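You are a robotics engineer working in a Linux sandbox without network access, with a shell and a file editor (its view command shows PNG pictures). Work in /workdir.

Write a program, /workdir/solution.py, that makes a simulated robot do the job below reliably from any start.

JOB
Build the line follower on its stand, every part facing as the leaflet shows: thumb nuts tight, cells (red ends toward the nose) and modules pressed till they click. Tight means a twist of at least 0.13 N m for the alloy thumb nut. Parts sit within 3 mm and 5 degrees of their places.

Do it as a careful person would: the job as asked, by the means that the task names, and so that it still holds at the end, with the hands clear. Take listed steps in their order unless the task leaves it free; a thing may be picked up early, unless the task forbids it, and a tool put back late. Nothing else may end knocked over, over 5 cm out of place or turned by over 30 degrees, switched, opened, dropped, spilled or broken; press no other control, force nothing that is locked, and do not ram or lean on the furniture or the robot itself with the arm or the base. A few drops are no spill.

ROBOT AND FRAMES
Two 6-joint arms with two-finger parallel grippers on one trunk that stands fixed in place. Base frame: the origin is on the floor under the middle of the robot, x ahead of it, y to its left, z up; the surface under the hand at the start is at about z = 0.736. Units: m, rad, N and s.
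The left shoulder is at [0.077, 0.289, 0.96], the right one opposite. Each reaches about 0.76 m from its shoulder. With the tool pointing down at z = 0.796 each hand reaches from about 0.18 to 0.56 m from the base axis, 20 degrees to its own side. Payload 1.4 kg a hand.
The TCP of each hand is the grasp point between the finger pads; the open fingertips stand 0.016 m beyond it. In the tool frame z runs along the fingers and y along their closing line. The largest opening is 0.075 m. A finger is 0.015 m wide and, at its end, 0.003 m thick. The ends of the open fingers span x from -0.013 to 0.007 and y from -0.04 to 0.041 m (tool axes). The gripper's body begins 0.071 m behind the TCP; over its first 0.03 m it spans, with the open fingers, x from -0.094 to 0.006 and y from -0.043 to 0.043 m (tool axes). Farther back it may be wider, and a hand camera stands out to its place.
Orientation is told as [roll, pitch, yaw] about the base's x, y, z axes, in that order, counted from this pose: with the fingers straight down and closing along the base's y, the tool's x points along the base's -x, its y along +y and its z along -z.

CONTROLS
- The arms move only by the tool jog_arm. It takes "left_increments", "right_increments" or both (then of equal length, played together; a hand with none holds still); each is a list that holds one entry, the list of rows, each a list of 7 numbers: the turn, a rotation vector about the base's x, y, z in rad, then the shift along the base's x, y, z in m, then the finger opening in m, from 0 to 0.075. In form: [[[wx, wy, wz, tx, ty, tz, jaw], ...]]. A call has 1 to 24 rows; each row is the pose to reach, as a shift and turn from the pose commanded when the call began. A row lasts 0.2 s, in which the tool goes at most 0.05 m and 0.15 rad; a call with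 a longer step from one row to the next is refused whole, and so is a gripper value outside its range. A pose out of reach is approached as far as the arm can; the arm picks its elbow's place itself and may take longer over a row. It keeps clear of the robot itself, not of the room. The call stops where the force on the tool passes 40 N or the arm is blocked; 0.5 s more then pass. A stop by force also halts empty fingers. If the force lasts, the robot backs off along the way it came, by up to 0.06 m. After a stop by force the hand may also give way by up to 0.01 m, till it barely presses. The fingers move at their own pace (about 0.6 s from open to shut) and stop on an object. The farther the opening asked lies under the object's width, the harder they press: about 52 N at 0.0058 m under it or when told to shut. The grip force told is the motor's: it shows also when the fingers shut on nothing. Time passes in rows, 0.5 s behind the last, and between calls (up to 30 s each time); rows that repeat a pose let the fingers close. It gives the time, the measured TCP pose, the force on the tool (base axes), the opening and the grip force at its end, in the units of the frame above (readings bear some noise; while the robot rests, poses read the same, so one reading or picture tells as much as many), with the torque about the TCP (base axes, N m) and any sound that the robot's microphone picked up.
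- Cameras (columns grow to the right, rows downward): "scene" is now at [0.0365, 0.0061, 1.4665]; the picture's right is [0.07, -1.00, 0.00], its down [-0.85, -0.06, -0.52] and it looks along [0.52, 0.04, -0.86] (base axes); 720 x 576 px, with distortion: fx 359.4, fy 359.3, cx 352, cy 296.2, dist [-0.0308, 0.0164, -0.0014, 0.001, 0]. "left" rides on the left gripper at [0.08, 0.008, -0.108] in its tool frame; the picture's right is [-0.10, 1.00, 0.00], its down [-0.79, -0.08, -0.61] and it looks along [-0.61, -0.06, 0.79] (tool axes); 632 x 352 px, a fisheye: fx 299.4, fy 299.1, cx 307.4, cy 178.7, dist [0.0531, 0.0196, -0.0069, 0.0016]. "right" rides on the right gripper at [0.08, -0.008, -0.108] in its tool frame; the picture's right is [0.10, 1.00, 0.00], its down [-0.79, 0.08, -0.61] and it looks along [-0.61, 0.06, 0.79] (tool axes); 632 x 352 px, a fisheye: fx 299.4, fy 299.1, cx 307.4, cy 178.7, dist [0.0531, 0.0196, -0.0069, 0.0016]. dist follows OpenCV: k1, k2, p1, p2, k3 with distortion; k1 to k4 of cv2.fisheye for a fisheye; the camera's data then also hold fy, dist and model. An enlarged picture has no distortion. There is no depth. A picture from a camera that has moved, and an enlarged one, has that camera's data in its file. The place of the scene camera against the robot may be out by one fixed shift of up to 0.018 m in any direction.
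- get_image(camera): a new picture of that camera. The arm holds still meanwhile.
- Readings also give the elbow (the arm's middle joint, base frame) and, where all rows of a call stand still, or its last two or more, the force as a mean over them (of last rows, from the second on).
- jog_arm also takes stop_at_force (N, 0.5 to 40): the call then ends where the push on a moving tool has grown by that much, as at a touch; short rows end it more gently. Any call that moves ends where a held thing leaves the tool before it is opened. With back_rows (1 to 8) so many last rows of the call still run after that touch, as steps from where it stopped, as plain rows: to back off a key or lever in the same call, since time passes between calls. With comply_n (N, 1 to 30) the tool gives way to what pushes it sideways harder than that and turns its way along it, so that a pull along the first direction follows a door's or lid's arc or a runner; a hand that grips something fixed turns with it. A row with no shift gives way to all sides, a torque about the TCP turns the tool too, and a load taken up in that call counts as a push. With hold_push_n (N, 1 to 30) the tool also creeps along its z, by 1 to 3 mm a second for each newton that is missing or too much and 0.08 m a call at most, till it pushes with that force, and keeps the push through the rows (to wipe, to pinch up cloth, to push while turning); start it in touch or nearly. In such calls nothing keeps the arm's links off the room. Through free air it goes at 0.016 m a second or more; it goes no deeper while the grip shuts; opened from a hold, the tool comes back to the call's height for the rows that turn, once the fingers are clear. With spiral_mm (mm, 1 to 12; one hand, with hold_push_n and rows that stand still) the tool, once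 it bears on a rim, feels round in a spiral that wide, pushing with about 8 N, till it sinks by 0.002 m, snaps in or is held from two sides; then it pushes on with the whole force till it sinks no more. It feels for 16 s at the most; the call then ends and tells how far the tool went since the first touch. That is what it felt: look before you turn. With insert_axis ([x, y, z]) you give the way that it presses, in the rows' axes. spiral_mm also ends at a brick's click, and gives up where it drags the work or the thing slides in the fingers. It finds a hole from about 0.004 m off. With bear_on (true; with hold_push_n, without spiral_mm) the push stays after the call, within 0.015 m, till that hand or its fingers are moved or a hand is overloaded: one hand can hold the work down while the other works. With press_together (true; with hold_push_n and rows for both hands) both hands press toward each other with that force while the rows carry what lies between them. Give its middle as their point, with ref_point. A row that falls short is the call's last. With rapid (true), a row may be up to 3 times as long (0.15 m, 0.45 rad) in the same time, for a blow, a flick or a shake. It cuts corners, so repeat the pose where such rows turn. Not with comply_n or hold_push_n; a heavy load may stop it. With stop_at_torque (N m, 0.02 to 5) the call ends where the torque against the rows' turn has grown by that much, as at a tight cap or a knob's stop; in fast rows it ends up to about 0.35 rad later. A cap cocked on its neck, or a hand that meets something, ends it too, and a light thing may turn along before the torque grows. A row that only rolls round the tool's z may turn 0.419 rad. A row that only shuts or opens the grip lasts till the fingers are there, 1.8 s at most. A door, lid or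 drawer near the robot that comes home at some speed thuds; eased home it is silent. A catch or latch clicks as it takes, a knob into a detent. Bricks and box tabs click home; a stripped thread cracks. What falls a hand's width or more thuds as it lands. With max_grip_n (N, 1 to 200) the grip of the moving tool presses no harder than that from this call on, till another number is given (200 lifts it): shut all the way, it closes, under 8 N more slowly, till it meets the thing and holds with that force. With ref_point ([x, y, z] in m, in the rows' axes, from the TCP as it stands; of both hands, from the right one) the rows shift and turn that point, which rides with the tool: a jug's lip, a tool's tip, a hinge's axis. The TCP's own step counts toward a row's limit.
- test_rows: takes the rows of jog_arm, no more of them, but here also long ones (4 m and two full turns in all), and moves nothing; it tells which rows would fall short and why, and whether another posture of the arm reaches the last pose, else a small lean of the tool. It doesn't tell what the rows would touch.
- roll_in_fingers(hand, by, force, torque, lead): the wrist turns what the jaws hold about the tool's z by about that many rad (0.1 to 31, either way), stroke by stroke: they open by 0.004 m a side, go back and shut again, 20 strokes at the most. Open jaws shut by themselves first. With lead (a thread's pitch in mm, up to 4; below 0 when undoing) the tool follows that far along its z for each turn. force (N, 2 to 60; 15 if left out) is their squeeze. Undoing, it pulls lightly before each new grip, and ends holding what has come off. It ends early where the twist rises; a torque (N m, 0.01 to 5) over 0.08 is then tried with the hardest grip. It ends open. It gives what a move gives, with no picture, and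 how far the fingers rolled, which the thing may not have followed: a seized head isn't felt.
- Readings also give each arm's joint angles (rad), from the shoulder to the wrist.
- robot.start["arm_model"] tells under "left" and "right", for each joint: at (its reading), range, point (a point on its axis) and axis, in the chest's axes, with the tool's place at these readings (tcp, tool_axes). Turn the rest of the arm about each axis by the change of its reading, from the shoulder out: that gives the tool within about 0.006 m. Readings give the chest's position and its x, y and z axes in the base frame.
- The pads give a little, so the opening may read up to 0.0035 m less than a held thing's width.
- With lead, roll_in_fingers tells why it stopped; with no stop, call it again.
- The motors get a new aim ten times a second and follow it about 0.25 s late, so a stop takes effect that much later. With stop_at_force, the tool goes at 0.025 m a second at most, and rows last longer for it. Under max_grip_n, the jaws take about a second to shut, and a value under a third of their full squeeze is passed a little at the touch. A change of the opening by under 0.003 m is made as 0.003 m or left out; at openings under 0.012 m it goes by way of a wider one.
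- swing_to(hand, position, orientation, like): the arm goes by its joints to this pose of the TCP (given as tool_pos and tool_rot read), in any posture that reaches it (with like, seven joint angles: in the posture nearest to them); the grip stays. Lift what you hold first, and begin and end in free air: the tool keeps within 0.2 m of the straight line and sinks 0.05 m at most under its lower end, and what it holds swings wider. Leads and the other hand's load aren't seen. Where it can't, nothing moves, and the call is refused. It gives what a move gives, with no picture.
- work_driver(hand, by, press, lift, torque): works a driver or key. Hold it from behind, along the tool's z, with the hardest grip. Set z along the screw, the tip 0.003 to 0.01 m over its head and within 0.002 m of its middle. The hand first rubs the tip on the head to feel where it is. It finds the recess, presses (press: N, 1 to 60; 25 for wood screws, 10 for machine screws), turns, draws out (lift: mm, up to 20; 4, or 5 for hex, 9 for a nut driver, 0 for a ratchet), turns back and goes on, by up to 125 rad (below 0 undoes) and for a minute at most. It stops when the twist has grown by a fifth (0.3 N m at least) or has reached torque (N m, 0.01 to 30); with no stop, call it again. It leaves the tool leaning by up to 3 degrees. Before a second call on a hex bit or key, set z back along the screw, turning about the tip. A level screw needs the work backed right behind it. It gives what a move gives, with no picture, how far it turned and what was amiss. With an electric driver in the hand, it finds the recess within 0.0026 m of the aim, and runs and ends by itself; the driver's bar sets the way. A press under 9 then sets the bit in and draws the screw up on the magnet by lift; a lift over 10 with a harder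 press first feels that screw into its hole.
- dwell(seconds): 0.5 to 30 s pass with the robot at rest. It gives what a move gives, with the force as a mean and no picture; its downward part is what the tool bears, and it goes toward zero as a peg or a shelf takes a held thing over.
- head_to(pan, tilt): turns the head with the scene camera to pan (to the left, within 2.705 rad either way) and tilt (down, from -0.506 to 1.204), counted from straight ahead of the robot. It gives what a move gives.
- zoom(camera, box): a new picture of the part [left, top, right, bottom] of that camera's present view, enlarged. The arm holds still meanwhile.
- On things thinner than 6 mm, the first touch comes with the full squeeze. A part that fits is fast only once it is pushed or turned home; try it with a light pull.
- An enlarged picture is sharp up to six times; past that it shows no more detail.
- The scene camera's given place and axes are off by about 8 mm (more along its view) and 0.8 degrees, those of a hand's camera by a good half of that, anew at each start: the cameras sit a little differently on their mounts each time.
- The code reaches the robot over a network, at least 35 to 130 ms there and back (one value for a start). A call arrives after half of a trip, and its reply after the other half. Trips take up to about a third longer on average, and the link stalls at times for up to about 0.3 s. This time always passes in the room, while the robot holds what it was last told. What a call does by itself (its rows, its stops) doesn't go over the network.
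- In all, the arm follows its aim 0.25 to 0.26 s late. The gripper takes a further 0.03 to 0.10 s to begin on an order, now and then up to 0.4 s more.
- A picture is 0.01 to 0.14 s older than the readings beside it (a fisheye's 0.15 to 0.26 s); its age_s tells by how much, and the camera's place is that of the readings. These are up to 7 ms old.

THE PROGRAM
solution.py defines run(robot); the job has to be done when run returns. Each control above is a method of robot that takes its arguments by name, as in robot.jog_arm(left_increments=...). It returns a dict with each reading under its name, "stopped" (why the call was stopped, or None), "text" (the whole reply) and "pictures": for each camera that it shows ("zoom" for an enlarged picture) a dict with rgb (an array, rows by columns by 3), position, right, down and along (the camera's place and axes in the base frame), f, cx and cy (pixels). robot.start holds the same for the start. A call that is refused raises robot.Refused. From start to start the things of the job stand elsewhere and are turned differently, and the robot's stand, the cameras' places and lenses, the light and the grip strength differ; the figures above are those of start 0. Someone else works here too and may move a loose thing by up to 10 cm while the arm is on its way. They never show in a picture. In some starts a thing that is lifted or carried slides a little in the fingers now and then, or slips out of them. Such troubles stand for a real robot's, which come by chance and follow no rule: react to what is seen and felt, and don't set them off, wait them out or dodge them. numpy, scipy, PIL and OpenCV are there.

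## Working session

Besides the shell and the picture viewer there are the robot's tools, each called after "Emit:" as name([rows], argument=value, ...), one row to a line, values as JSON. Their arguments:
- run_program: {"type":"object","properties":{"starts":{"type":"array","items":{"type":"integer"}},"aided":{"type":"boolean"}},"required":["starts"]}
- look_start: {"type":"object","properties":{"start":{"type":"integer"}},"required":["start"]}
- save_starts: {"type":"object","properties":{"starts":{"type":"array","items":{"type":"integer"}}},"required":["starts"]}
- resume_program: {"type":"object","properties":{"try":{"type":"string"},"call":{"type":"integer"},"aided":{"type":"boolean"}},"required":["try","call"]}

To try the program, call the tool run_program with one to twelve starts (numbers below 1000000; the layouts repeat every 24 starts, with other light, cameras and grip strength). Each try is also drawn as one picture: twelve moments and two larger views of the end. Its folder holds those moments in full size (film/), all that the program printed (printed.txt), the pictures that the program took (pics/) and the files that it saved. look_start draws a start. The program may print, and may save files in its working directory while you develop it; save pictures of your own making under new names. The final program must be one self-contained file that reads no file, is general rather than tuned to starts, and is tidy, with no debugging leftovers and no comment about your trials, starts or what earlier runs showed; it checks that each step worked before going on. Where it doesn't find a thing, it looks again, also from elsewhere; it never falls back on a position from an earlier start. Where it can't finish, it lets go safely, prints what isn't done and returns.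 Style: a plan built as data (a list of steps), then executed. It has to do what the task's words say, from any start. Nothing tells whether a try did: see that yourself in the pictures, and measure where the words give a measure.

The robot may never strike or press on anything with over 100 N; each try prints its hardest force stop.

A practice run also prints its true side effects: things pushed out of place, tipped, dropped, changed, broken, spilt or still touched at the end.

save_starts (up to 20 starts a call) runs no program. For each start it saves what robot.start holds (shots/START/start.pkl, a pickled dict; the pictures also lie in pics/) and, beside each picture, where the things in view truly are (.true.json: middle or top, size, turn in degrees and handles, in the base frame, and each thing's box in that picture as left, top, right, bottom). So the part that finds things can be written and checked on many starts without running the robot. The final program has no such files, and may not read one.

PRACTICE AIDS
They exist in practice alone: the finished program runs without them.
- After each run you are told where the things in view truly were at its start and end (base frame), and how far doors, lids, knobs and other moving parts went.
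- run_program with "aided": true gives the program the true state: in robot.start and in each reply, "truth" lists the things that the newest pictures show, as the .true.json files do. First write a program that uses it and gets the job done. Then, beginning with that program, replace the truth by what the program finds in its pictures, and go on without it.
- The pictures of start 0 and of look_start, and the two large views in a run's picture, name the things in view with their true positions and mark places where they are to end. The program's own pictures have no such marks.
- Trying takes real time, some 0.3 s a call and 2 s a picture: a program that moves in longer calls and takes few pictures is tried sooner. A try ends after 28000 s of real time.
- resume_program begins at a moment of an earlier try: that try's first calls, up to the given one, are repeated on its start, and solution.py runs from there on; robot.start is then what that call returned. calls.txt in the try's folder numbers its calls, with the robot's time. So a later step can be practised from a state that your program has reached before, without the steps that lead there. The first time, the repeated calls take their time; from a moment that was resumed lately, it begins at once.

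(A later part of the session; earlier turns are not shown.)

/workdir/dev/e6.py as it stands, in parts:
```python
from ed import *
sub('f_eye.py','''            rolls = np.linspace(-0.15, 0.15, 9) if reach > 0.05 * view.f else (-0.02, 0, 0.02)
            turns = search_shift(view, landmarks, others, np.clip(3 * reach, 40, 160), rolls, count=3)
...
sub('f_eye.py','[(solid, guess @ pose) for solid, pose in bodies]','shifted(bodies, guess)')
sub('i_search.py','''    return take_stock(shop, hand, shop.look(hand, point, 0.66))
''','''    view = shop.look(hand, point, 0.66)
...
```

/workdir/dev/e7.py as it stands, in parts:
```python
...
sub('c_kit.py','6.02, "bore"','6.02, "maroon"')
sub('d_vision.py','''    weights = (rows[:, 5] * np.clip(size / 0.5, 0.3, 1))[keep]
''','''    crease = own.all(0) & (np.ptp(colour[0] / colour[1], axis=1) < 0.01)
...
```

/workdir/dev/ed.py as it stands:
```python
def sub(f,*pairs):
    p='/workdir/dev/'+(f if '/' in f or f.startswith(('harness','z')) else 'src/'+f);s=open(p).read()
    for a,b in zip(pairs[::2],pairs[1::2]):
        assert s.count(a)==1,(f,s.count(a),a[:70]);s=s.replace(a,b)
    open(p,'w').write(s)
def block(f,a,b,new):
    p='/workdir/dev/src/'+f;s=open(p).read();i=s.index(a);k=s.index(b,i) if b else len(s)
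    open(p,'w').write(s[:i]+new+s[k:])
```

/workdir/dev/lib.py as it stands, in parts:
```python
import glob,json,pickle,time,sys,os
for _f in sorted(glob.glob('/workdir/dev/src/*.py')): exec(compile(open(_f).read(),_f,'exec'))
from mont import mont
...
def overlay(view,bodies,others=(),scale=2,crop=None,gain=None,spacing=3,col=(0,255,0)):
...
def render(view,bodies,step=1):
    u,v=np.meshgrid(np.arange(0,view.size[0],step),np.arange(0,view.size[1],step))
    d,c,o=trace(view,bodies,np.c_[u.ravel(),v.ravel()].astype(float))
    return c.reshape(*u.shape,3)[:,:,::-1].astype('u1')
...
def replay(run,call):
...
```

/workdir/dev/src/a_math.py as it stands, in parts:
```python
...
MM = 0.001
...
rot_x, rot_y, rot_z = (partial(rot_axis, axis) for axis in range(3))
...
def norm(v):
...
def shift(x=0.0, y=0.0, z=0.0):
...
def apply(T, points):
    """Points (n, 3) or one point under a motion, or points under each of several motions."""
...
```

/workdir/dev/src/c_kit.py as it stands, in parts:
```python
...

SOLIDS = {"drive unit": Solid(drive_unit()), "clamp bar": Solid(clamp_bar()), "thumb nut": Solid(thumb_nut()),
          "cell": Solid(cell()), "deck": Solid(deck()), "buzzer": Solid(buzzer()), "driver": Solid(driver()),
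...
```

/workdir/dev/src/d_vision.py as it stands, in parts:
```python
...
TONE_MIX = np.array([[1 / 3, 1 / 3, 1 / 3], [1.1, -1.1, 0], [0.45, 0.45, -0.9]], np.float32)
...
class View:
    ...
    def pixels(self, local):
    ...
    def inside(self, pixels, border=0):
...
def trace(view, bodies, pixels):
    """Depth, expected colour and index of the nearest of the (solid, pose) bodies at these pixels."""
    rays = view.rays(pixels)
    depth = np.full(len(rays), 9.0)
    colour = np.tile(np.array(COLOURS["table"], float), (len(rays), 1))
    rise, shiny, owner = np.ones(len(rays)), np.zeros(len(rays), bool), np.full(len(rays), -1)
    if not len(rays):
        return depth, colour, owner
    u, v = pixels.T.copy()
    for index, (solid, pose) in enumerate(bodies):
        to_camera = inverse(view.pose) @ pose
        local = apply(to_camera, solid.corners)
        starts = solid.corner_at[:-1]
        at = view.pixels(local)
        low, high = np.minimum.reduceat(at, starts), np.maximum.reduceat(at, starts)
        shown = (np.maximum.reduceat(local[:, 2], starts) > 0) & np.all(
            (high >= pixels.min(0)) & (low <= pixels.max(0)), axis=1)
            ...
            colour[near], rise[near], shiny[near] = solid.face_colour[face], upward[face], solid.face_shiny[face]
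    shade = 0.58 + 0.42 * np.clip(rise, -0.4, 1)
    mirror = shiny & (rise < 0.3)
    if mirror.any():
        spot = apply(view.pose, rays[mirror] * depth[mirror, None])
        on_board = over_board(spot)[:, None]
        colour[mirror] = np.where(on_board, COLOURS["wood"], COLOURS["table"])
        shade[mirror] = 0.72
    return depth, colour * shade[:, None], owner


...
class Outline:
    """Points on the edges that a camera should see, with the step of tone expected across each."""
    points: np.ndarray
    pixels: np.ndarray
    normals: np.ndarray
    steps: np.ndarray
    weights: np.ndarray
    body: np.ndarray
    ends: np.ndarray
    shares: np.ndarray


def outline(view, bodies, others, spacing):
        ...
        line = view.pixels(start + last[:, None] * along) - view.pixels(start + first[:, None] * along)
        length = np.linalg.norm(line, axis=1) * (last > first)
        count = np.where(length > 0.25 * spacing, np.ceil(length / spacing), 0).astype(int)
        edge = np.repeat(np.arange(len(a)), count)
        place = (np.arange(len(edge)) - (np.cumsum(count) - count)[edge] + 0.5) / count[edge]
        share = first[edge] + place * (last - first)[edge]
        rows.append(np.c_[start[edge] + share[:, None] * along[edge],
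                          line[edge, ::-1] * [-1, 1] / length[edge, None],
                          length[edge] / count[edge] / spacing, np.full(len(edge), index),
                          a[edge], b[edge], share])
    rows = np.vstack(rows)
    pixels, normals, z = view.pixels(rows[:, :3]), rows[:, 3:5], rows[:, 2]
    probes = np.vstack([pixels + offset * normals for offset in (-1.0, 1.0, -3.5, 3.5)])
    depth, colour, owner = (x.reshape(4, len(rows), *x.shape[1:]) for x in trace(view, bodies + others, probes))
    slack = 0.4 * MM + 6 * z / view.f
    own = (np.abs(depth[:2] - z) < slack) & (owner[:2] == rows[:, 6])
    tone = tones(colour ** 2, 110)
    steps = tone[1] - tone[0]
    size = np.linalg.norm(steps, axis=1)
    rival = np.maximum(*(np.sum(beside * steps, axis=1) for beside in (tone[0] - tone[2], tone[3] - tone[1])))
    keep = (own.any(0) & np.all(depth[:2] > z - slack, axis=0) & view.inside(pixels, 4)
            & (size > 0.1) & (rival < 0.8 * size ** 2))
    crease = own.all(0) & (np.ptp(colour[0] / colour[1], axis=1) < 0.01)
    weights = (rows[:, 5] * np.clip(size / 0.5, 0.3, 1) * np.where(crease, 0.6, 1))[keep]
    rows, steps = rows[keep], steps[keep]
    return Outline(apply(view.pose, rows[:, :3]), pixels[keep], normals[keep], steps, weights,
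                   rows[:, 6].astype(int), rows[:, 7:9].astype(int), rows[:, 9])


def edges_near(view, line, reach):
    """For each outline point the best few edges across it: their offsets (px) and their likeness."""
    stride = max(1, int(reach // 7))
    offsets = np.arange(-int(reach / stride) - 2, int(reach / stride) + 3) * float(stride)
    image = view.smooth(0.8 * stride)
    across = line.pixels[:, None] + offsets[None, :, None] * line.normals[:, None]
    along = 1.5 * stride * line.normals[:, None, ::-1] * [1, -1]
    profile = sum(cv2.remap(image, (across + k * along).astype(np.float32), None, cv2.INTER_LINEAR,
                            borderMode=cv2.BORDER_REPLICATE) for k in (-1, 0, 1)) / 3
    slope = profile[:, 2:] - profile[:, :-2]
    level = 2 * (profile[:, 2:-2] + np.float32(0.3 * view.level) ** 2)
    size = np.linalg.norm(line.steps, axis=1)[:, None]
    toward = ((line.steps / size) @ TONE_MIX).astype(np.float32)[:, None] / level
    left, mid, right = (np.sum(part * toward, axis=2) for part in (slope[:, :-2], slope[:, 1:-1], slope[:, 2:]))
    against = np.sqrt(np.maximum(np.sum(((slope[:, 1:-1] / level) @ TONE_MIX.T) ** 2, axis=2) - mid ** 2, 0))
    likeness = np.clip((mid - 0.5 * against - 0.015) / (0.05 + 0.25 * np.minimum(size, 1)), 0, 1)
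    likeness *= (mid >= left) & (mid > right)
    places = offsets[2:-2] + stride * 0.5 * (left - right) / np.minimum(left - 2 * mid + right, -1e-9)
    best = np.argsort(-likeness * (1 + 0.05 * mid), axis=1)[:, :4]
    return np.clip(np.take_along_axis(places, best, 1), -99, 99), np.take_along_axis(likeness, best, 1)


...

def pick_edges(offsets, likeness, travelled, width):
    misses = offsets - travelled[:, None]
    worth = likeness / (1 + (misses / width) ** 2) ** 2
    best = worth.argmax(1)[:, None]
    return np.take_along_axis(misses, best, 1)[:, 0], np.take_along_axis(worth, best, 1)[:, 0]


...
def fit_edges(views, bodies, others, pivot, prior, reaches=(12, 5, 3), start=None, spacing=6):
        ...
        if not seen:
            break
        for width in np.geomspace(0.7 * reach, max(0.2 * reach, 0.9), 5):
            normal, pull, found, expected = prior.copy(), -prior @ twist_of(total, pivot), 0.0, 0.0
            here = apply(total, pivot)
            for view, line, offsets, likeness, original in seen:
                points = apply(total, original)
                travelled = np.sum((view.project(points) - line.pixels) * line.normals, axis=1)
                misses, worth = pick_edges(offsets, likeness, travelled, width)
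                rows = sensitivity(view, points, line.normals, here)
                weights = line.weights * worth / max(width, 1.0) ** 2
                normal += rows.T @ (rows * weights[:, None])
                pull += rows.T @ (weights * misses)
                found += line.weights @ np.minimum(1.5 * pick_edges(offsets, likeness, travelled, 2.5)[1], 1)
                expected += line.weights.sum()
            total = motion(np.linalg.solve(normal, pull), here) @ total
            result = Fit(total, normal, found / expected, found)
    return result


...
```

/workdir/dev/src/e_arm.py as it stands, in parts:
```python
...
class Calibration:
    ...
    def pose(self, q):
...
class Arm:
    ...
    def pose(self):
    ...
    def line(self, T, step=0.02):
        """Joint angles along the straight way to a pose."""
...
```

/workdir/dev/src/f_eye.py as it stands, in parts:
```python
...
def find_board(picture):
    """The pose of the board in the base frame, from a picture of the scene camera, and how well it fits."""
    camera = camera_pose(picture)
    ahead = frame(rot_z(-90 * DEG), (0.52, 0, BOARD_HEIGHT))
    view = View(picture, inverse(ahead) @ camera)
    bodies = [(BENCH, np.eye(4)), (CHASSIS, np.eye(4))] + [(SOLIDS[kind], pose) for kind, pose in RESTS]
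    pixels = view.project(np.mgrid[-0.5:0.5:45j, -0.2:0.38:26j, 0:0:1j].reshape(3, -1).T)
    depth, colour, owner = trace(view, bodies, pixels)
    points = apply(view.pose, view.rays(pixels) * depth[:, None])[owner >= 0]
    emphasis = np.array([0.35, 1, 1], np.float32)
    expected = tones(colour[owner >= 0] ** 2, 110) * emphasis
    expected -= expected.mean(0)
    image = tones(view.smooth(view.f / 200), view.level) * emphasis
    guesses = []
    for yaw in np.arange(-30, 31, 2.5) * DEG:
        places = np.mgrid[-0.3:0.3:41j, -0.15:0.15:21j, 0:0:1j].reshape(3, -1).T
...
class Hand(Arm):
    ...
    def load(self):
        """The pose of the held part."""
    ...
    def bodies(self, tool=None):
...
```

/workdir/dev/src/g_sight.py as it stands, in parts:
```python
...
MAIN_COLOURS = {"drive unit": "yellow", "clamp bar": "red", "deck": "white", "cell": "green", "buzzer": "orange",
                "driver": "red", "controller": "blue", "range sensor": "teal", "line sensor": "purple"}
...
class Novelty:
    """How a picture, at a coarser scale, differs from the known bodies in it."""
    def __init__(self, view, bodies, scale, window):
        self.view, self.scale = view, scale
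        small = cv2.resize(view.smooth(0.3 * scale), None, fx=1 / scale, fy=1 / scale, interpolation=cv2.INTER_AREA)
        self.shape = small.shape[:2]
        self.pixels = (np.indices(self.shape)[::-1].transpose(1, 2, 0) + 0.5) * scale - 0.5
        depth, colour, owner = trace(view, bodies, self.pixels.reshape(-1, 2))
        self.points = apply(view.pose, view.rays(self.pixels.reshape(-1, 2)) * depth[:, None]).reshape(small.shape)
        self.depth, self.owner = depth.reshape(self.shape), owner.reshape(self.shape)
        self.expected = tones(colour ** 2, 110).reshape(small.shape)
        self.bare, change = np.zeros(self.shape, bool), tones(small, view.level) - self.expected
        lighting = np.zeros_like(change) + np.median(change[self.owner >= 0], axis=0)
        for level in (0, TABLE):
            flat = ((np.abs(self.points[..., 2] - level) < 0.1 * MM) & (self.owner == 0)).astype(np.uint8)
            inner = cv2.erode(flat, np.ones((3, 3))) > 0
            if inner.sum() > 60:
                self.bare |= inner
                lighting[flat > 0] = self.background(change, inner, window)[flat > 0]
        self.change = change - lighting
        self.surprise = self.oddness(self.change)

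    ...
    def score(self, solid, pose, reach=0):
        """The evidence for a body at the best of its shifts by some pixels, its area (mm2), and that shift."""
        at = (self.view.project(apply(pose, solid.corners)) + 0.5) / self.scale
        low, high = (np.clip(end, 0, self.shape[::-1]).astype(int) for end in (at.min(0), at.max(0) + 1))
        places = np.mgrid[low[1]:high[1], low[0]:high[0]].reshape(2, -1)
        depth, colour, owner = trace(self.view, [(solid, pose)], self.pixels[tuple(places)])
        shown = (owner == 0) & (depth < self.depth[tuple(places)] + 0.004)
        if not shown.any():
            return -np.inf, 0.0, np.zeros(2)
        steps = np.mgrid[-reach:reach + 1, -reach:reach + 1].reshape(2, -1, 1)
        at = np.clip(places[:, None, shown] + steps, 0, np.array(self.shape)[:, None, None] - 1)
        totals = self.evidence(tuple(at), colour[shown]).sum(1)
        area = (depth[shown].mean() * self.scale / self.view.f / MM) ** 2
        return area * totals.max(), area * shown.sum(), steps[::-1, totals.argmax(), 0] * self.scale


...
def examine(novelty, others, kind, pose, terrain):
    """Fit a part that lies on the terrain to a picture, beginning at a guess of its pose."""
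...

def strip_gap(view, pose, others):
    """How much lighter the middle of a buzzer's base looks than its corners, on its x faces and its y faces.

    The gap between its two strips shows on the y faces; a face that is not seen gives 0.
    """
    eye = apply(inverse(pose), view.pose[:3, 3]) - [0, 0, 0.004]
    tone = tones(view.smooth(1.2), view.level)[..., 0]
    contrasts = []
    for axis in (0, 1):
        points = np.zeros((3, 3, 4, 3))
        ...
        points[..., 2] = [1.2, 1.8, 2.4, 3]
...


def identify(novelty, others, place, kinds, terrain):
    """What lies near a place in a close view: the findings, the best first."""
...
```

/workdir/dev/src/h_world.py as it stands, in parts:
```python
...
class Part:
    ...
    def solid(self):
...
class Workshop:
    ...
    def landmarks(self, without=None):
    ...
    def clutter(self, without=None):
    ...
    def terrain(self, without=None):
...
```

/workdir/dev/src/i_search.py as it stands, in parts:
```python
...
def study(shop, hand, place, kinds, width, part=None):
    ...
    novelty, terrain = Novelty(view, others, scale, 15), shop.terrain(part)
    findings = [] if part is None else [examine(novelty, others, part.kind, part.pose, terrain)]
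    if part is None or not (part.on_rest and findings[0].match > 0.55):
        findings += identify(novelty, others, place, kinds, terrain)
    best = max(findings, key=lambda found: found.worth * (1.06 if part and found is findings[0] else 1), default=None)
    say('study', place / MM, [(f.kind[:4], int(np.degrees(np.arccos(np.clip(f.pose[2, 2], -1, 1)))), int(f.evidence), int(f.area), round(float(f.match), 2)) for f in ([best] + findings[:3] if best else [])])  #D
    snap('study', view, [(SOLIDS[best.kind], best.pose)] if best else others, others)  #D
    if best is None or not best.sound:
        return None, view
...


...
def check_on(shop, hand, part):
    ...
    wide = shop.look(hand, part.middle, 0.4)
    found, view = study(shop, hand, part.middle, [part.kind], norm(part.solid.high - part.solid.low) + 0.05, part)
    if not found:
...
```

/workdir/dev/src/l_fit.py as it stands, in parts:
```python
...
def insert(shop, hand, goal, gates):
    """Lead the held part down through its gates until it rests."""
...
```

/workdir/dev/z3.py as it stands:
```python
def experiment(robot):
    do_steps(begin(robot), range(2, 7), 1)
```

View /workdir/pics/m1.png

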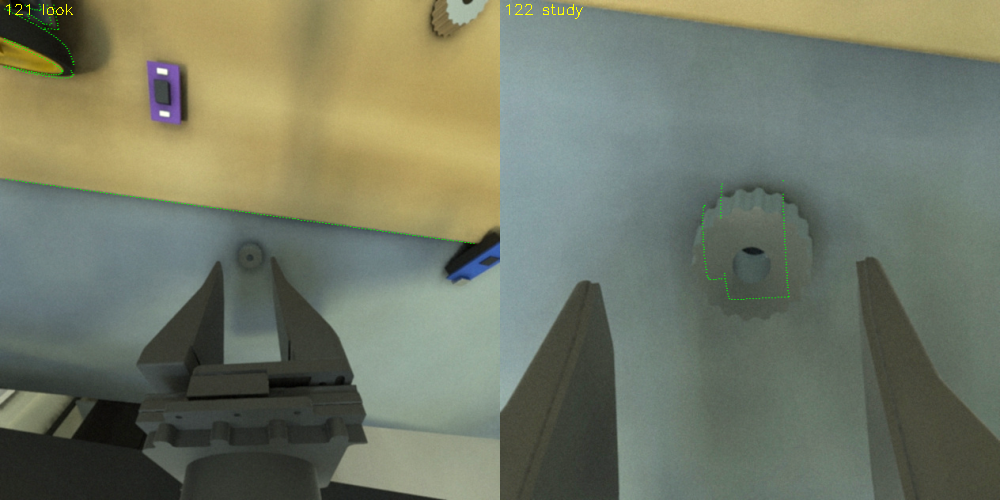

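```bash
cd /workdir/dev; cat > /tmp/e.py <<'EOF'
import sys;sys.path.insert(0,'/workdir/dev')
from ed import *
sub('d_vision.py',
'''    """Depth, expected colour and index of the nearest of the (solid, pose) bodies at these pixels."""''',
'''    """Depth, expected colour, index and shininess of the nearest of the (solid, pose) bodies at these pixels."""''',
'''        return depth, colour, owner
''','''        return depth, colour, owner, shiny
''',
'''    return depth, colour * shade[:, None], owner
''','''    return depth, colour * shade[:, None], owner, shiny
''',
'''    """Points on the edges that a camera should see, with the step of tone expected across each."""''',
'''    """Points on the edges that a camera should see, with the step of tone expected across each.

    Bare metal mirrors what is round it: any step will do there, and its place is blurred by some pixels.
    """''',
'''    body: np.ndarray
    ends: np.ndarray
    shares: np.ndarray
''','''    blurs: np.ndarray
''',
'''                          length[edge] / count[edge] / spacing, np.full(len(edge), index),
                          a[edge], b[edge], share])''','''                          length[edge] / count[edge] / spacing, np.full(len(edge), index)])''',
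'''    depth, colour, owner = (x.reshape(4, len(rows), *x.shape[1:]) for x in trace(view, bodies + others, probes))''',
'''    depth, colour, owner, shiny = (x.reshape(4, len(rows), *x.shape[1:]) for x in trace(view, bodies + others, probes))''',
'''    keep = (own.any(0) & np.all(depth[:2] > z - slack, axis=0) & view.inside(pixels, 4)
            & (size > 0.1) & (rival < 0.8 * size ** 2))''',
'''    metal = np.any(shiny[:2] & own, axis=0)
    keep = (own.any(0) & np.all(depth[:2] > z - slack, axis=0) & view.inside(pixels, 4)
            & np.where(metal, size > 0.01, (size > 0.1) & (rival < 0.8 * size ** 2)))''',
'''    weights = (rows[:, 5] * np.clip(size / 0.5, 0.3, 1) * np.where(crease, 0.6, 1))[keep]
    rows, steps = rows[keep], steps[keep]
    return Outline(apply(view.pose, rows[:, :3]), pixels[keep], normals[keep], steps, weights,
                   rows[:, 6].astype(int), rows[:, 7:9].astype(int), rows[:, 9])''',
'''    weights = rows[:, 5] * np.where(metal, 0.7, np.clip(size / 0.5, 0.3, 1)) * np.where(crease, 0.6, 1)
    return Outline(*(x[keep] for x in (apply(view.pose, rows[:, :3]), pixels, normals, steps, weights,
                                       metal * 0.35 * MM * view.f / z)))''',
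'''    toward = ((line.steps / size) @ TONE_MIX).astype(np.float32)[:, None] / level
    left, mid, right = (np.sum(part * toward, axis=2) for part in (slope[:, :-2], slope[:, 1:-1], slope[:, 2:]))
    against = np.sqrt(np.maximum(np.sum(((slope[:, 1:-1] / level) @ TONE_MIX.T) ** 2, axis=2) - mid ** 2, 0))
    likeness = np.clip((mid - 0.5 * against - 0.015) / (0.05 + 0.25 * np.minimum(size, 1)), 0, 1)
''','''    rises = [part / level @ TONE_MIX.T for part in (slope[:, :-2], slope[:, 1:-1], slope[:, 2:])]
    steepness, metal = np.linalg.norm(rises[1], axis=2) + 1e-9, line.blurs[:, None] > 0
    toward = np.where(metal[..., None], rises[1] / steepness[..., None], (line.steps / size)[:, None])
    left, mid, right = (np.sum(rise * toward, axis=2) for rise in rises)
    against = np.where(metal, 0.02, np.sqrt(np.maximum(steepness ** 2 - mid ** 2, 0)))
    likeness = np.clip((mid - 0.5 * against - 0.015) / np.where(metal, 0.06, 0.05 + 0.25 * np.minimum(size, 1)), 0, 1)
''',
'''    worth = likeness / (1 + (misses / width) ** 2) ** 2''','''    worth = likeness / (1 + (misses / widths[:, None]) ** 2) ** 2''',
'''def pick_edges(offsets, likeness, travelled, width):''','''def pick_edges(offsets, likeness, travelled, widths):''',
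'''                misses, worth = pick_edges(offsets, likeness, travelled, width)''',
'''                widths = np.hypot(width, line.blurs)
                misses, worth = pick_edges(offsets, likeness, travelled, widths)''',
'''worth / max(width, 1.0) ** 2''','''worth / np.maximum(widths, 1.0) ** 2''',
'''                found += line.weights @ np.minimum(1.5 * pick_edges(offsets, likeness, travelled, 2.5)[1], 1)''',
'''                worth = pick_edges(offsets, likeness, travelled, np.hypot(2.5, line.blurs))[1]
                found += line.weights @ np.minimum(1.5 * worth, 1)''')
sub('f_eye.py','depth, colour, owner = trace(view, bodies, pixels)','depth, colour, owner, _ = trace(view, bodies, pixels)')
sub('g_sight.py','depth, colour, owner = trace(view, bodies, self','depth, colour, owner, _ = trace(view, bodies, self',
 'depth, colour, owner = trace(self.view','depth, colour, owner, _ = trace(self.view')
sub('./lib.py','d,c,o=trace','d,c,o,_=trace')
EOF
python /tmp/e.py; grep -n "\.ends\|\.shares\|line\.body" src/*; cat > v1.py <<'EOF'
from lib import *
shop,hand=replay('023',122)
part=min((p for p in shop.parts if p.kind=='thumb nut'),key=lambda p:norm(p.middle-hand.pose[:3,3]))
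view=hand.view(part.middle,.078)
others=shop.landmarks()+shop.clutter(part)+hand.bodies();terrain=shop.terrain(part)
nov=Novelty(view,others,8,15);ims=[]
for d in [(0,0),(2,0),(-2,0),(0,2),(0,-2),(4,0),(0,4),(0,-4),(25,0),(0,25)]:
    f=examine(nov,others,part.kind,shift(d[0]*MM,d[1]*MM)@part.pose,terrain)
    print(d,f.pose[:3,3]/MM,round(f.match,2),round(f.evidence),round(f.area))
    if d in[(0,0),(0,4)]: ims.append(overlay(view,[(part.solid,f.pose)],others,3,True))
cv2.imwrite('/workdir/pics/m1.png',np.hstack([cv2.resize(i,(500,500)) for i in ims]))
EOF
python v1.py
```

```text
(0, 0) [ 231.908 -162.7    -11.842] 0.59 -136 271
(2, 0) [ 231.965 -162.671  -11.84 ] 0.59 -135 269
(-2, 0) [ 231.865 -162.714  -11.843] 0.58 -134 268
(0, 2) [ 231.922 -162.657  -11.839] 0.58 -136 270
(0, -2) [ 231.919 -162.688  -11.842] 0.59 -135 270
(4, 0) [ 234.208 -162.459  -11.852] 0.22 -141 270
(0, 4) [ 231.831 -159.882  -11.863] 0.35 -141 269
(0, -4) [ 231.537 -165.594  -11.856] 0.15 -143 270
(25, 0) [ 256.81  -164.499  -11.856] 0.04 -197 192
(0, 25) [ 231.536 -137.223   -2.08 ] 0.1 -205 253
```

View /workdir/pics/m1.png

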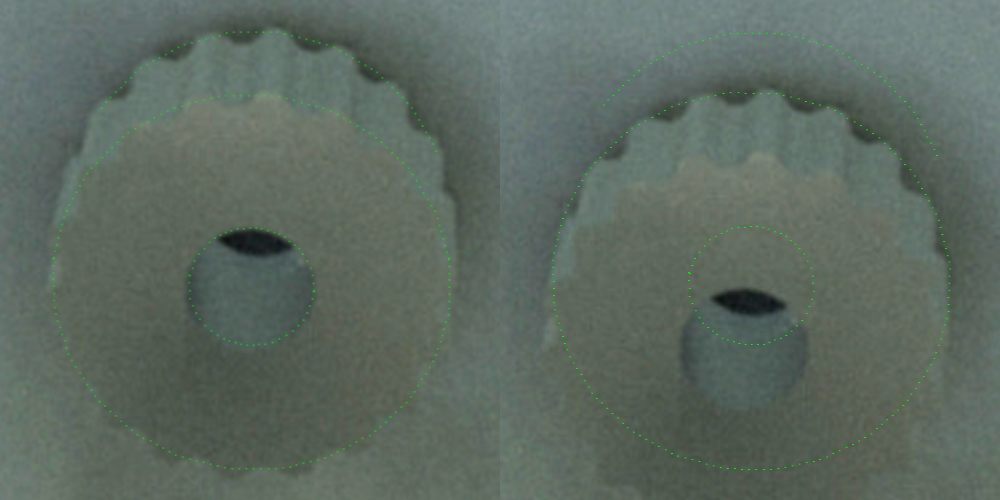

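```bash
cd /workdir/dev; cat > /tmp/e.py <<'EOF'
import sys;sys.path.insert(0,'/workdir/dev')
from ed import *
sub('i_search.py',
'''    findings = [] if part is None else [examine(novelty, others, part.kind, part.pose, terrain)]
    if part is None or not (part.on_rest and findings[0].match > 0.55):
        findings += identify(novelty, others, place, kinds, terrain)
''','''    findings = [] if part is None else [confirm(novelty, others, part, terrain)]
    plain = part and (part.on_rest or part.kind not in MAIN_COLOURS) and findings[0].match > 0.48
    if not plain:
        findings += identify(novelty, others, place, kinds, terrain)
''',
'''    if best is None or not best.sound:''','''    if not (plain or best and best.sound):''',
'''norm(part.solid.high - part.solid.low) + 0.05, part)''','''max(0.11, norm(part.solid.high - part.solid.low) + 0.05), part)''')
sub('g_sight.py','''def strip_gap(''','''def confirm(novelty, others, part, terrain):
    """Fit a part where it should be, and if need be from a little to each side."""
    findings = []
    for step in [np.zeros(3), *3.5 * MM * rot_z(np.arange(6) * np.pi / 3)[:, 0]]:
        findings.append(examine(novelty, others, part.kind, shift(*step) @ part.pose, terrain))
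        if findings[-1].match > 0.65:
            break
    return max(findings, key=lambda found: found.match)


def strip_gap(''')
EOF
python /tmp/e.py; sed -i 's/range(2, 7), 1/range(3, 7), 1/' z3.py; python build.py z2.py z3.py ../runs/023_start12/cp_0119_after2.pkl
```

```text
resume 023_start12 119
```

Emit:
resume_program(try="023_start12", call=119, aided=true)

```text
start 12: the program ran to its end; ended at 468 s after 157 calls; force stops 0; side effects: none; picture: runs/024_start12/film.png
truly, at the start (base frame, m): drive unit middle [0.47, 0.47, 0.778], turned -82.0 degrees; drive unit middle [0.484, 0.371, 0.778], turned -82.0 degrees; clamp bar middle [0.422, 0.541, 0.761], turned -82.0 degrees; upper deck middle [0.598, -0.106, 0.762], turned -82.0 degrees; lithium cell middle [0.395, 0.635, 0.743], turned 73.0 degrees; line sensor middle [0.446, -0.031, 0.753], turned -82.0 degrees; lithium cell middle [0.587, 0.363, 0.755], turned 76.0 degrees; line sensor middle [0.651, -0.199, 0.753], turned -152.0 degrees; alloy thumb nut middle [0.594, 0.145, 0.752], turned -96.0 degrees; alloy thumb nut middle [0.513, -0.158, 0.752], turned -167.0 degrees; alloy thumb nut middle [0.367, -0.098, 0.74], turned -113.0 degrees; controller board middle [0.412, -0.262, 0.749], turned -88.0 degrees; driver module middle [0.569, -0.238, 0.755], turned -52.0 degrees; buzzer module middle [0.556, -0.177, 0.755], turned -75.0 degrees; range sensor middle [0.483, -0.277, 0.754], turned -78.0 degrees
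truly, at the end (base frame, m): drive unit middle [0.553, 0.046, 0.782], turned 98.0 degrees; drive unit middle [0.471, 0.035, 0.782], turned -82.0 degrees; clamp bar middle [0.512, 0.041, 0.797], turned -79.0 degrees; upper deck middle [0.598, -0.106, 0.762], turned -82.0 degrees; lithium cell middle [0.294, 0.116, 0.743], turned -80.0 degrees; line sensor middle [0.446, -0.031, 0.753], turned -82.0 degrees; lithium cell middle [0.588, 0.363, 0.755], turned 76.0 degrees; line sensor middle [0.651, -0.199, 0.753], turned -152.0 degrees; alloy thumb nut middle [0.594, 0.145, 0.752], turned -96.0 degrees; alloy thumb nut middle [0.513, -0.158, 0.752], turned -167.0 degrees; alloy thumb nut middle [0.512, 0.041, 0.806], turned 97.0 degrees; controller board middle [0.41, -0.263, 0.748], turned -85.0 degrees; driver module middle [0.569, -0.238, 0.755], turned -52.0 degrees; buzzer module middle [0.556, -0.177, 0.755], turned -75.0 degrees; range sensor middle [0.483, -0.277, 0.754], turned -78.0 degrees; robot chassis middle [0.496, 0.154, 0.783], turned -82.0 degrees
TROUBLE 4 the cell does not click
calls 276 sim 468 real 498
```

```bash
cd /workdir/dev; ./L 024 170 | grep -v nudge | head -150
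```

```text
[119 195s] === STEP 3 nut on the clamp bar
[119 195s] start thumb nut 1.33 left width 17.8 33.8 along [-0.04 0.17 -0.98] tip [-0.48 1.79 2.75] 1
[120 200s] travel left 17 to [230.46 -164.17 34.06] miss [-0.51 0.26 0.92 -1.18 -0.28 -2.61] None
[121 200s] look 0.42 58 [0. 0. 0. 0. 0. 0.]
[122 200s] study [231.45 -162.98 -5.84] [('thum', 0, -154, 271, 0.64), ('thum', 0, -154, 271, 0.64)]
[122 200s] found off by [-0. -0. 3.18 0.8 0.07 -0.02]
[123 203s] at grip [-0.03 0.42 0.1 -1.66 1.04 -0.76]
[124 204s] settled [0.48 0.41 -0.07 -0.11 0.51 0.38] [0.25 0.37 0.3]
[125 204s] gripped 16.8 of 17.8 41.7
[127 206s] look 0.87 91 [0. 0.03 0.05 0.07 0.34 -0.06]
[127 206s] held 0.81 [0.01 0.12 0.01 -0.8 -0.11 -0.06]
[127 206s] stop 0.05 True [114. 0. 60.8] tilt 0.0 along [-0.09 0.16 -0.98] 33.8
[128 209s] travel left 8 to [109.52 1.23 99.9] miss [-0.34 0.05 0.6 -4.12 0.39 -0.8] None
[129 209s] look 0.76 827 [-0.22 0.03 0.11 -1.8 0.65 0.06]
[129 209s] held 0.94 [-0.03 0.02 -0.01 0.07 0.03 0.]
[134 214s] look 0.69 646 [0.1 -0.2 -0.19 0.31 -0.92 -0.16]
[134 214s] held 0.92 [0.04 -0.17 0.01 -0.01 -0.01 -0.01]
[134 214s] line up [0.74 -0.33 1.13 0.3 1.47 0.69] [0.37 -0.17 0.56 0.43 3.8 0.57]
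[139 219s] look 0.7 663 [0.02 0.02 -0.03 0.16 0.13 -0.17]
[139 219s] held 0.91 [-0.01 -0.3 -0.01 -0.08 -0.01 0.01]
[139 219s] line up [0.87 -0.71 2.46 0.31 0.36 0.27] [0.44 -0.35 1.23 0.72 0.88 0.22]
[140 221s] dipped [-0.42 0.21 -0.51 -0.15 0.58 5.41] gate 11.3 [1.64 0.19 0.99]
[141 222s] down [0.37 0.2 0.03 -0.2 0.4 3.26] [6.36 5.43 2.46]
[144 224s] look 0.65 635 [0.05 0.07 0.02 0.32 -0.52 0.37]
[144 224s] located thumb nut 0.95 [0.4 0.07 0.06 0.07 -0.44 -1.15]
[144 224s] spanner left 10 5 along [-0.17 0.3 -0.94] tip [-0.39 0.67 2.46] 28.8
[145 228s] travel left 11 to [110.82 -1.3 96.79] miss [0.43 -0.1 -0.2 0.15 2.03 0.84] None
[146 228s] look 0.7 793 [0.22 0.15 0.08 -0.33 -0.54 0.25]
[148 234s] stroke 8.82 3.36 gap 16.8 twist 0.07 [-0.06 -0.88 -0. 3.64 0.66 0.4] [-2.79 -9.12 0.5]
[149 238s] stroke 8.91 3.06 gap 15.8 twist 0.02 [-0.06 -0.92 -0. 4.29 1.02 1.77] [-4.49 -8.29 0.61]
[150 242s] stroke 8.91 2.77 gap 16.0 twist 0.07 [-0.13 -0.24 -0. 2.63 1.38 0.08] [-3.41 -6.92 0.51]
[151 246s] stroke 8.9 2.47 gap 16.0 twist 0.09 [0.18 -0.54 -0. 2.63 1.09 0.31] [-2.44 -7.25 1.1]
[152 251s] stroke 8.98 2.17 gap 15.6 twist 0.08 [0.31 -1.23 -0. 4.45 0.83 1.86] [-3.52 -7.81 1.01]
[153 255s] stroke 8.65 1.88 gap 16.6 twist 0.06 [-0.38 -0.68 -0. 4.31 2.13 1.52] [-2.57 -6.73 1.5]
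[154 259s] stroke 8.89 1.59 gap 16.8 twist 0.07 [-0.04 -0.79 -0. 3.82 1.07 1.01] [-2.04 -4.17 1.4]
[155 263s] stroke 8.65 1.3 gap 16.4 twist 0.05 [-0.2 -0.28 -0. 2.59 1.97 0.78] [-3.48 -7.52 1.01]
[156 267s] stroke 8.81 1.0 gap 15.8 twist 0.09 [-0.34 -0.82 -0. 3.35 0.17 0.76] [-2.37 -7.46 0.7]
[157 271s] stroke 8.64 0.72 gap 16.0 twist 0.01 [-0.29 -0.08 -0. 1.92 2.09 0.2] [-3.61 -6.9 0.91]
[158 274s] stroke 6.74 0.49 gap 16.4 twist 0.08 [-0.41 -0.46 -0. 0.78 2.78 0.61] [-3.32 -6.23 0.21]
[159 278s] stroke 0.02 0.49 gap 15.6 twist -0.07 [0.4 0.15 0. -1.22 2.62 1.4] [-7.91 -7.35 -0.27]
[160 282s] stroke 8.93 0.19 gap 15.6 twist 0.07 [0.09 -0.84 -0. 4.11 -0.6 1.4] [-3.44 -7.12 0.71]
[161 285s] stroke 5.05 0.19 gap 16.4 twist -0.09 [-0.45 0.54 -0. -2.4 -1.06 -0.17] [3.11 2.93 0.99]
[162 286s] twist 0.09 [8.25 25.93 -0.31 8.33 13.14 16.25]
[163 287s] twist 0.08 [8. 31.25 -10.89 18.76 13.37 15.05]
[163 287s] stroke 5.57 0.17 gap 16.4 twist 0.08 [-0.27 0.45 -0. -2. -1.48 -0.29] [-0.25 -2.79 1.7]
[164 290s] stroke 0.03 0.17 gap 15.8 twist -0.09 [0.4 0.15 0. -1.56 2.36 1.55] [-4.59 -4.35 0.02]
[165 294s] stroke 8.93 0.0 gap 15.6 twist 0.03 [-0.27 -0.58 -0. 3.58 -0.57 1.2] [-3.86 -8.07 1.31]
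[166 297s] stroke 5.04 0.0 gap 16.4 twist -0.08 [0.31 0.13 -0. -0.48 0.22 0.01] [1.19 2.17 0.4]
[167 298s] twist 0.1 [11.6 30.18 -9.91 28.16 15.57 19.02]
[168 299s] twist 0.1 [9.81 27.85 -5.43 24.01 9.46 15.22]
[168 299s] stroke 5.58 0.0 gap 16.4 twist 0.1 [-0.07 0.01 -0. 0.83 -0.51 -0.27] [-4.29 -7.51 0.91]
[169 301s] stroke 0.03 0.0 gap 16.0 twist -0.06 [0.21 -0.11 0. -0.37 0.33 0.06] [-6.29 -6.55 -0.27]
[170 307s] stroke 8.91 0.0 gap 16.0 twist 0.09 [-0.14 0.07 -0. 1.34 -0. -0.53] [-3.55 -7.31 1.51]
[171 309s] stroke 5.05 0.0 gap 16.2 twist -0.04 [-0.03 0.37 -0. -0.96 -0.28 -0.11] [1.57 4.33 0.1]
[172 310s] twist 0.12 [10.49 29.22 -7.77 22.76 13.94 18.08]
[173 311s] twist 0.07 [9.9 32.4 -14.38 28.99 11.88 16.61]
[173 311s] stroke 5.58 0.0 gap 16.0 twist 0.07 [0.03 0.08 -0. 0.04 -1.01 -0.33] [-2.84 -5.68 1.51]
[174 314s] stroke 0.03 0.0 gap 15.8 twist -0.09 [0.39 0.16 0. -0.76 3.08 1.23] [6.23 6.76 1.87]
[175 318s] stroke 8.94 0.0 gap 15.8 twist 0.09 [-0.25 -0.46 -0. 3.59 -0.48 0.44] [-3.89 -7.57 1.61]
[176 321s] stroke 5.05 0.0 gap 16.2 twist -0.09 [-0.29 0.53 -0. -2.27 -0.85 -0.18] [-0.3 -1.57 0.4]
[177 322s] twist 0.03 [9.7 31.44 -12.18 21.96 13.57 15.59]
[178 323s] twist 0.08 [8.72 29.49 -8.54 18.62 10.2 12.39]
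[178 323s] stroke 5.59 0.0 gap 16.0 twist 0.08 [-0.32 0.33 -0. -1.06 -1.62 -0.54] [-3.98 -7.45 1.31]
[179 326s] stroke 0.05 0.0 gap 15.8 twist -0.05 [0.39 0.39 0. -1.48 3.1 0.6] [-0.27 1.04 0.6]
[180 331s] stroke 8.9 0.0 gap 15.6 twist 0.03 [-0.26 -0.44 -0. 3.72 -0.12 0.01] [-3.21 -8.56 1.2]
[181 333s] stroke 5.05 0.0 gap 16.4 twist -0.08 [-0.1 0.2 -0. -1.55 -0.31 0.05] [0.83 1. -0.3]
[182 334s] twist 0.09 [9.62 31.54 -10.69 24.97 10.31 14.65]
[183 335s] twist 0.08 [9.06 34.51 -16.9 30.86 8.85 15.12]
[183 335s] stroke 5.59 0.0 gap 16.0 twist 0.08 [0.02 -0.1 -0. 0.07 -1.02 0.12] [-1.73 -5.63 1.4]
[184 338s] stroke 0.03 0.0 gap 15.8 twist -0.01 [0.43 0.1 0. -2.06 3.99 1.59] [-4.68 -3.43 0.32]
[185 342s] stroke 8.95 0.0 gap 15.6 twist 0.06 [-0.09 -0.81 -0. 5.01 -0.77 1.02] [-2.89 -7.59 1.]
[186 345s] stroke 5.06 0.0 gap 16.0 twist -0.05 [-0.07 0.41 -0. -1.5 0.2 -0.01] [0.73 1.01 -0.2]
[187 346s] twist 0.08 [10.22 25. 1.21 13.48 16.63 17.63]
[188 346s] twist 0.08 [9.83 25.85 -0.78 15.7 15.71 17.03]
[188 346s] stroke 5.58 0.0 gap 16.0 twist 0.08 [-0.15 0.48 -0. -0.56 -0.64 -0.3] [-3.9 -6.86 1.11]
[189 350s] stroke 0.02 0.0 gap 16.0 twist -0.02 [0.08 0.09 0. -1.19 2.8 0.75] [2.47 2.71 0.29]
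[190 355s] SOUND stopped in row 20 (left hand): the torque grew by the amount asked; the commanded pose is now the measured one
[190 355s] stroke 8.15 0.0 gap 15.6 twist -0.06 [-0.54 -0.35 -0. 3.3 0.02 0.42] [3.73 5.26 3.59]
[191 357s] stroke 4.97 0.0 gap 16.0 twist -0.18 [-0.08 0.21 -0. -2.67 -0.83 0.09] [0.52 -0.67 0.5]
[192 358s] twist 0.19 [9.27 39.21 -26. 34.05 25.19 56.51]
[193 359s] twist 0.26 [9.72 34.99 -17.85 27.29 29.93 67.89]
[193 359s] stroke 5.28 0.0 gap 16.0 twist 0.26 [-0.27 0.32 -0. -1.92 -1.56 -0.11] [-4.61 -6.87 1.62]
[194 362s] stroke -0.08 0.0 gap 16.6 twist -0.09 [0.27 -0.29 0. -1.2 2.38 -0.45] [-0.77 -0.51 0.2]
[195 363s] SOUND stopped in row 3 (left hand): the torque grew by the amount asked; the commanded pose is now the measured one
[195 363s] stroke 0.43 0.0 gap 16.4 twist -0.11 [0.45 -0.69 0. -0.12 1.26 -0.06] [-6.05 -6.28 0.63]
[196 365s] stroke 4.68 0.01 gap 16.8 twist 0.19 [-0.2 -0.28 -0. -0.05 -2.18 -0.05] [-0.07 -2.11 -0.2]
[197 366s] twist 0.19 [8.77 38.5 -25.8 34.7 25.06 74.01]
[198 367s] twist 0.17 [11.31 40.84 -30.6 38.5 34.02 77.23]
[198 367s] stroke 4.95 0.0 gap 16.6 twist 0.17 [-0.02 0.12 -0. -1.61 -2.09 -0.35] [-3.23 -6.34 1.31]
[199 370s] stroke -0.14 0.01 gap 15.8 twist -0.06 [0.43 -0.1 0. -1.84 2.79 0.72] [1.01 1.58 0.1]
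[200 371s] SOUND stopped in row 3 (left hand): the torque grew by the amount asked; the commanded pose is now the measured one
[200 371s] stroke 0.19 0.0 gap 15.8 twist -0.2 [0.59 -0.64 0. -0.77 1.71 0.62] [-5.77 -6.41 -0.08]
[201 374s] stroke 4.73 0.01 gap 16.8 twist 0.18 [0.09 -0.53 -0. 1.33 -0.92 0.33] [-0.36 -0.46 0.1]
[202 375s] twist 0.23 [8.83 37.06 -22.49 40.64 25.47 71.]
[203 376s] twist 0.22 [9.9 35.42 -19.4 38.24 26.83 68.3]
[203 376s] stroke 5.04 0.0 gap 16.8 twist 0.22 [0.11 -0.25 -0. 0.14 -0.08 0.13] [-2.31 -5.45 1.]
[204 379s] stroke -0.09 0.0 gap 15.8 twist -0.2 [0.33 0.26 0. -1.11 2.01 1.18] [-6.24 -6.96 0.13]
[205 380s] SOUND stopped in row 4 (left hand): the torque grew by the amount asked; the commanded pose is now the measured one
[205 380s] stroke 0.4 0.0 gap 15.8 twist -0.24 [0.62 -0.51 0. 0.37 1.88 0.9] [-6.03 -6.08 -0.07]
[206 382s] stroke 4.68 0.01 gap 16.8 twist 0.25 [-0.4 -0.34 -0. -0.15 -2.91 0.61] [1.21 0.75 0.29]
[207 383s] twist 0.23 [8.16 38.85 -23.94 32.37 23.97 79.06]
[208 384s] twist 0.33 [9.12 38.33 -23.42 34.14 29.58 92.05]
[211 387s] look 0.51 520 [0.24 -0.26 0.62 -0.01 1.31 -0.63]
[211 387s] located thumb nut 0.97 [-0.02 0.13 -0.02 -0.21 0.34 -0.22]
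[211 387s] TRUTH thumb [113.6 -0.9 60.5] y178 t0 chass [-0.4 -0.1 37.5] y0 t0
[211 387s] done 3 192 s 92 calls
[211 387s] === STEP 4 far cell
[211 387s] start cell 1.16 left width 18.0 34.0 along [-0.18 0.03 -0.98] tip [-0.12 -3.28 3.91] 1
[212 392s] travel left 19 to [-488.74 -33.09 37.95] miss [-0.87 0.46 2.64 -0.94 0.01 0.23] None
[213 392s] look 0.46 74 [0.3 -0.28 0.14 -1.86 -2.9 -0.15]
[214 392s] study [-490.93 -33.64 -2.9] [('cell', 142, 2193, 997, 0.82), ('cell', 142, 2193, 997, 0.82), ('cell', 142, 2193, 997, 0.82), ('cell', 142, 1460, 996, 0.33)]
[214 392s] found off by [0.04 0.11 -0.41 -0.4 0.69 0.05]
[215 395s] at grip [-0.08 0.49 2.94 -1.83 0.93 2.99]
[219 399s] settled [-0.65 -0.06 3. -0.05 -0.86 0.21] [3.07 -4.32 -0.82]
[220 400s] gripped 17.2 of 18.0 43.5
[222 402s] look 0.79 19 [-0.09 -0.02 -0.22 1.4 0.05 -0.38]
[222 402s] held 0.78 [0.07 0.22 0.09 -1.91 -0.01 -0.31]
[222 402s] stop 0.05 True [12. 17.5 35.] tilt 140.0 along [0.17 0. -0.98] 34.0
[223 406s] travel left 17 to [6.29 8.41 71.85] miss [-0.69 0.46 2.17 -0.81 -9.08 -3.59] None
[224 406s] look 0.79 714 [0.02 0.12 0.09 -1.5 -0.81 0.22]
[224 406s] held 0.8 [-0.07 0.04 -0.02 -0.08 -0.11 0.15]
[230 412s] look 0.79 662 [-0.16 0.05 0.1 0.26 0.28 0.36]
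[230 412s] held 0.74 [0. 1.03 -0.03 -0.18 -0.04 -0.1]
[230 412s] line up [-1.22 -0.18 -2.4 1.49 3.55 3.62] [-0.82 -0.12 -1.6 1.72 1.62 3.02]
[235 417s] look 0.79 677 [-0.01 0.04 -0.02 0.09 -0. -0.4]
[235 417s] held 0.77 [-0.01 0.91 -0.02 -0.01 0.01 -0.07]
[235 417s] line up [-2.59 -0.37 -2.41 0.21 1.51 4.35] [-1.73 -0.25 -1.61 -1.09 0.11 3.62]
[240 421s] look 0.8 690 [0.05 0.02 -0.08 -0.01 0. 0.43]
[240 421s] held 0.78 [-0. 0.11 -0.07 0.12 0.03 -0.09]
[240 421s] line up [-2.05 -0.56 -2.28 0.43 2.95 2.34] [-1.37 -0.38 -1.52 0.05 1.49 1.95]
[245 428s] dipped [0.97 0.82 3.44 -0.17 -3.14 8.09] gate 15 [-1.71 -5.74 6.2]
[251 433s] look 0.78 661 [-0.06 -0.02 -0.04 0.1 -0.07 -0.22]
[251 433s] held 0.76 [-0.02 0.97 -0.04 -0.24 -0.07 0.05]
[251 433s] line up [0.16 -0.77 -2.46 0.76 3.31 2.8] [0.16 -0.77 -2.46 0.88 3.02 2.33]
[256 437s] look 0.78 660 [-0.04 0.02 0. -0.08 -0.01 -0.18]
[256 437s] held 0.74 [-0. -0.02 0.06 -0.03 0.01 0.03]
[256 437s] line up [-1.06 -0.16 -1.84 0.82 3.06 1.32] [-1.06 -0.16 -1.84 1.96 3.29 1.1]
[261 442s] look 0.8 688 [0.13 0. -0.01 0.07 0.51 0.31]
[261 442s] held 0.77 [0.01 0.01 0.01 0. -0. 0.01]
[261 442s] line up [-1.37 -0.01 -1.81 -0.61 0.41 2.07] [-1.37 -0.01 -1.81 -3.26 -0.32 1.73]
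[266 448s] dipped [1.65 -0.26 3.82 1.82 1.06 5.55] gate 9 [-1.1 -4.1 5.4]
[267 448s] look 0.79 667 [-0.07 0.05 0.03 -0.06 -0.43 0.21]
[267 448s] held 0.77 [-0. -0.01 -0.01 -0.04 -0. 0.03]
[267 448s] seen [1.4 -0.17 3.85 1.8 0.35 5.5]
[268 450s] down [-0.06 -0.51 3.42 1.89 0.43 5.52] [-3.39 -7.74 4.31]
[269 453s] pressed 16 0 [14.02 17.72 39.27] [-2. -4.48 -1.5]
[270 456s] pressed 24 0 [13.96 18. 39.] [-4.34 -6.2 -2.59]
[271 459s] pressed 33 0 [13.3 18.59 34.04] [-1.93 -2.58 1.71]
[271 459s] TROUBLE 4 the cell does not click
[271 459s] stop 5.36 False [20. -200. -3.03] tilt 142.5 along [0.23 0.04 -0.97] 34.0
```

```bash
cd /workdir/dev; cat > v2.py <<'EOF'
import pickle
L=pickle.load(open('/workdir/runs/024_start12/log.pkl','rb'))
for c in (205,206):
    n,k,e,t=L[c-119]; print(n,[x for x in e if x not in('text',)]); print(e['text'][:1200]); print('--')
EOF
python v2.py; grep -l swing_to *.py; ./M 024 3 400 129 139 211 224 261 267
```

```text
jog_arm ['stopped', 'time', 'left_tool_pos', 'left_tool_rot', 'left_ft_force', 'left_wrist_torque', 'left_finger_gap', 'left_grasp_force', 'left_joint angles', 'left_elbow', 'right_tool_pos', 'right_tool_rot', 'right_ft_force', 'right_wrist_torque', 'right_finger_gap', 'right_grasp_force', 'right_joint angles', 'right_elbow', "left joints allow a turn about the tool's z of", 'chest position', 'chest axes', 'head pan, tilt', 'stopped in row 4 (left hand)', 'truth', 'pictures']
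time: 379.9
left_tool_pos: [0.5116, 0.035, 0.8233]
left_tool_rot: [-0.023, -0.407, 0.599]
left_ft_force: [-6.8, 5.2, -0.1]
left_wrist_torque: [0.04, -0.02, -0.24]
left_finger_gap: 0.0158
left_grasp_force: 35.5
left_joint angles: [0.572, 1.026, 0.0, 0.906, 1.021, 1.934, 1.133]
left_elbow: [0.267, 0.1669, 1.097]
right_tool_pos: [0.228, -0.3522, 1.0867]
right_tool_rot: [-0.003, -0.467, -0.299]
right_ft_force: [-0.1, -0.4, 0.0]
right_wrist_torque: [0.0, -0.01, -0.02]
right_finger_gap: 0.0146
right_grasp_force: 0.1
right_joint angles: [-0.297, -0.51, 0.0, 1.777, 1.407, 1.574, 0.002]
right_elbow: [-0.0439, -0.268, 1.1899]
left joints allow a turn about the tool's z of: [0.873, -0.873]
chest position: [0.0002, 0.0, 0.9599]
chest axes: [[1.0, 0.0, -0.0001], [0.0, 1.0, 0.0], [0.0001, 0.0, 1.0]]
head pan, tilt: [0.304, 0.96]
stopped in row 4 (left hand): the torque grew by the amount asked; the commanded pose is now the measured one
--
jog_arm ['stopped', 'time', 'left_tool_pos', 'left_tool_rot', 'left_ft_force', 'left_wrist_torque', 'left_finger_gap', 'left_grasp_force', 'left_joint angles', 'left_elbow', 'right_tool_pos', 'right_tool_rot', 'right_ft_force', 'right_wrist_torque', 'right_finger_gap', 'right_grasp_force', 'right_joint angles', 'right_elbow', "left joints allow a turn about the tool's z of", 'chest position', 'chest axes', 'head pan, tilt', 'truth', 'pictures']
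time: 382.4
left_tool_pos: [0.5056, 0.0392, 0.8221]
left_tool_rot: [0.022, -0.366, -0.533]
left_ft_force: [0.9, -1.1, 0.3]
left_wrist_torque: [-0.04, 0.08, 0.25]
left_finger_gap: 0.0168
left_grasp_force: 42.3
left_joint angles: [0.538, 0.901, 0.0, 1.157, 0.717, 1.595, 0.005]
left_elbow: [0.255, 0.1837, 1.1239]
right_tool_pos: [0.228, -0.3522, 1.0867]
right_tool_rot: [-0.003, -0.467, -0.299]
right_ft_force: [-0.2, 0.4, -0.2]
right_wrist_torque: [-0.02, -0.03, 0.01]
right_finger_gap: 0.0146
right_grasp_force: 0.1
right_joint angles: [-0.297, -0.51, 0.0, 1.777, 1.407, 1.574, 0.002]
right_elbow: [-0.0439, -0.268, 1.1899]
left joints allow a turn about the tool's z of: [2.094, -2.094]
chest position: [0.0001, 0.0, 0.9599]
chest axes: [[1.0, 0.0, 0.0], [0.0, 1.0, 0.0], [0.0, 0.0, 1.0]]
head pan, tilt: [0.304, 0.96]
--
```

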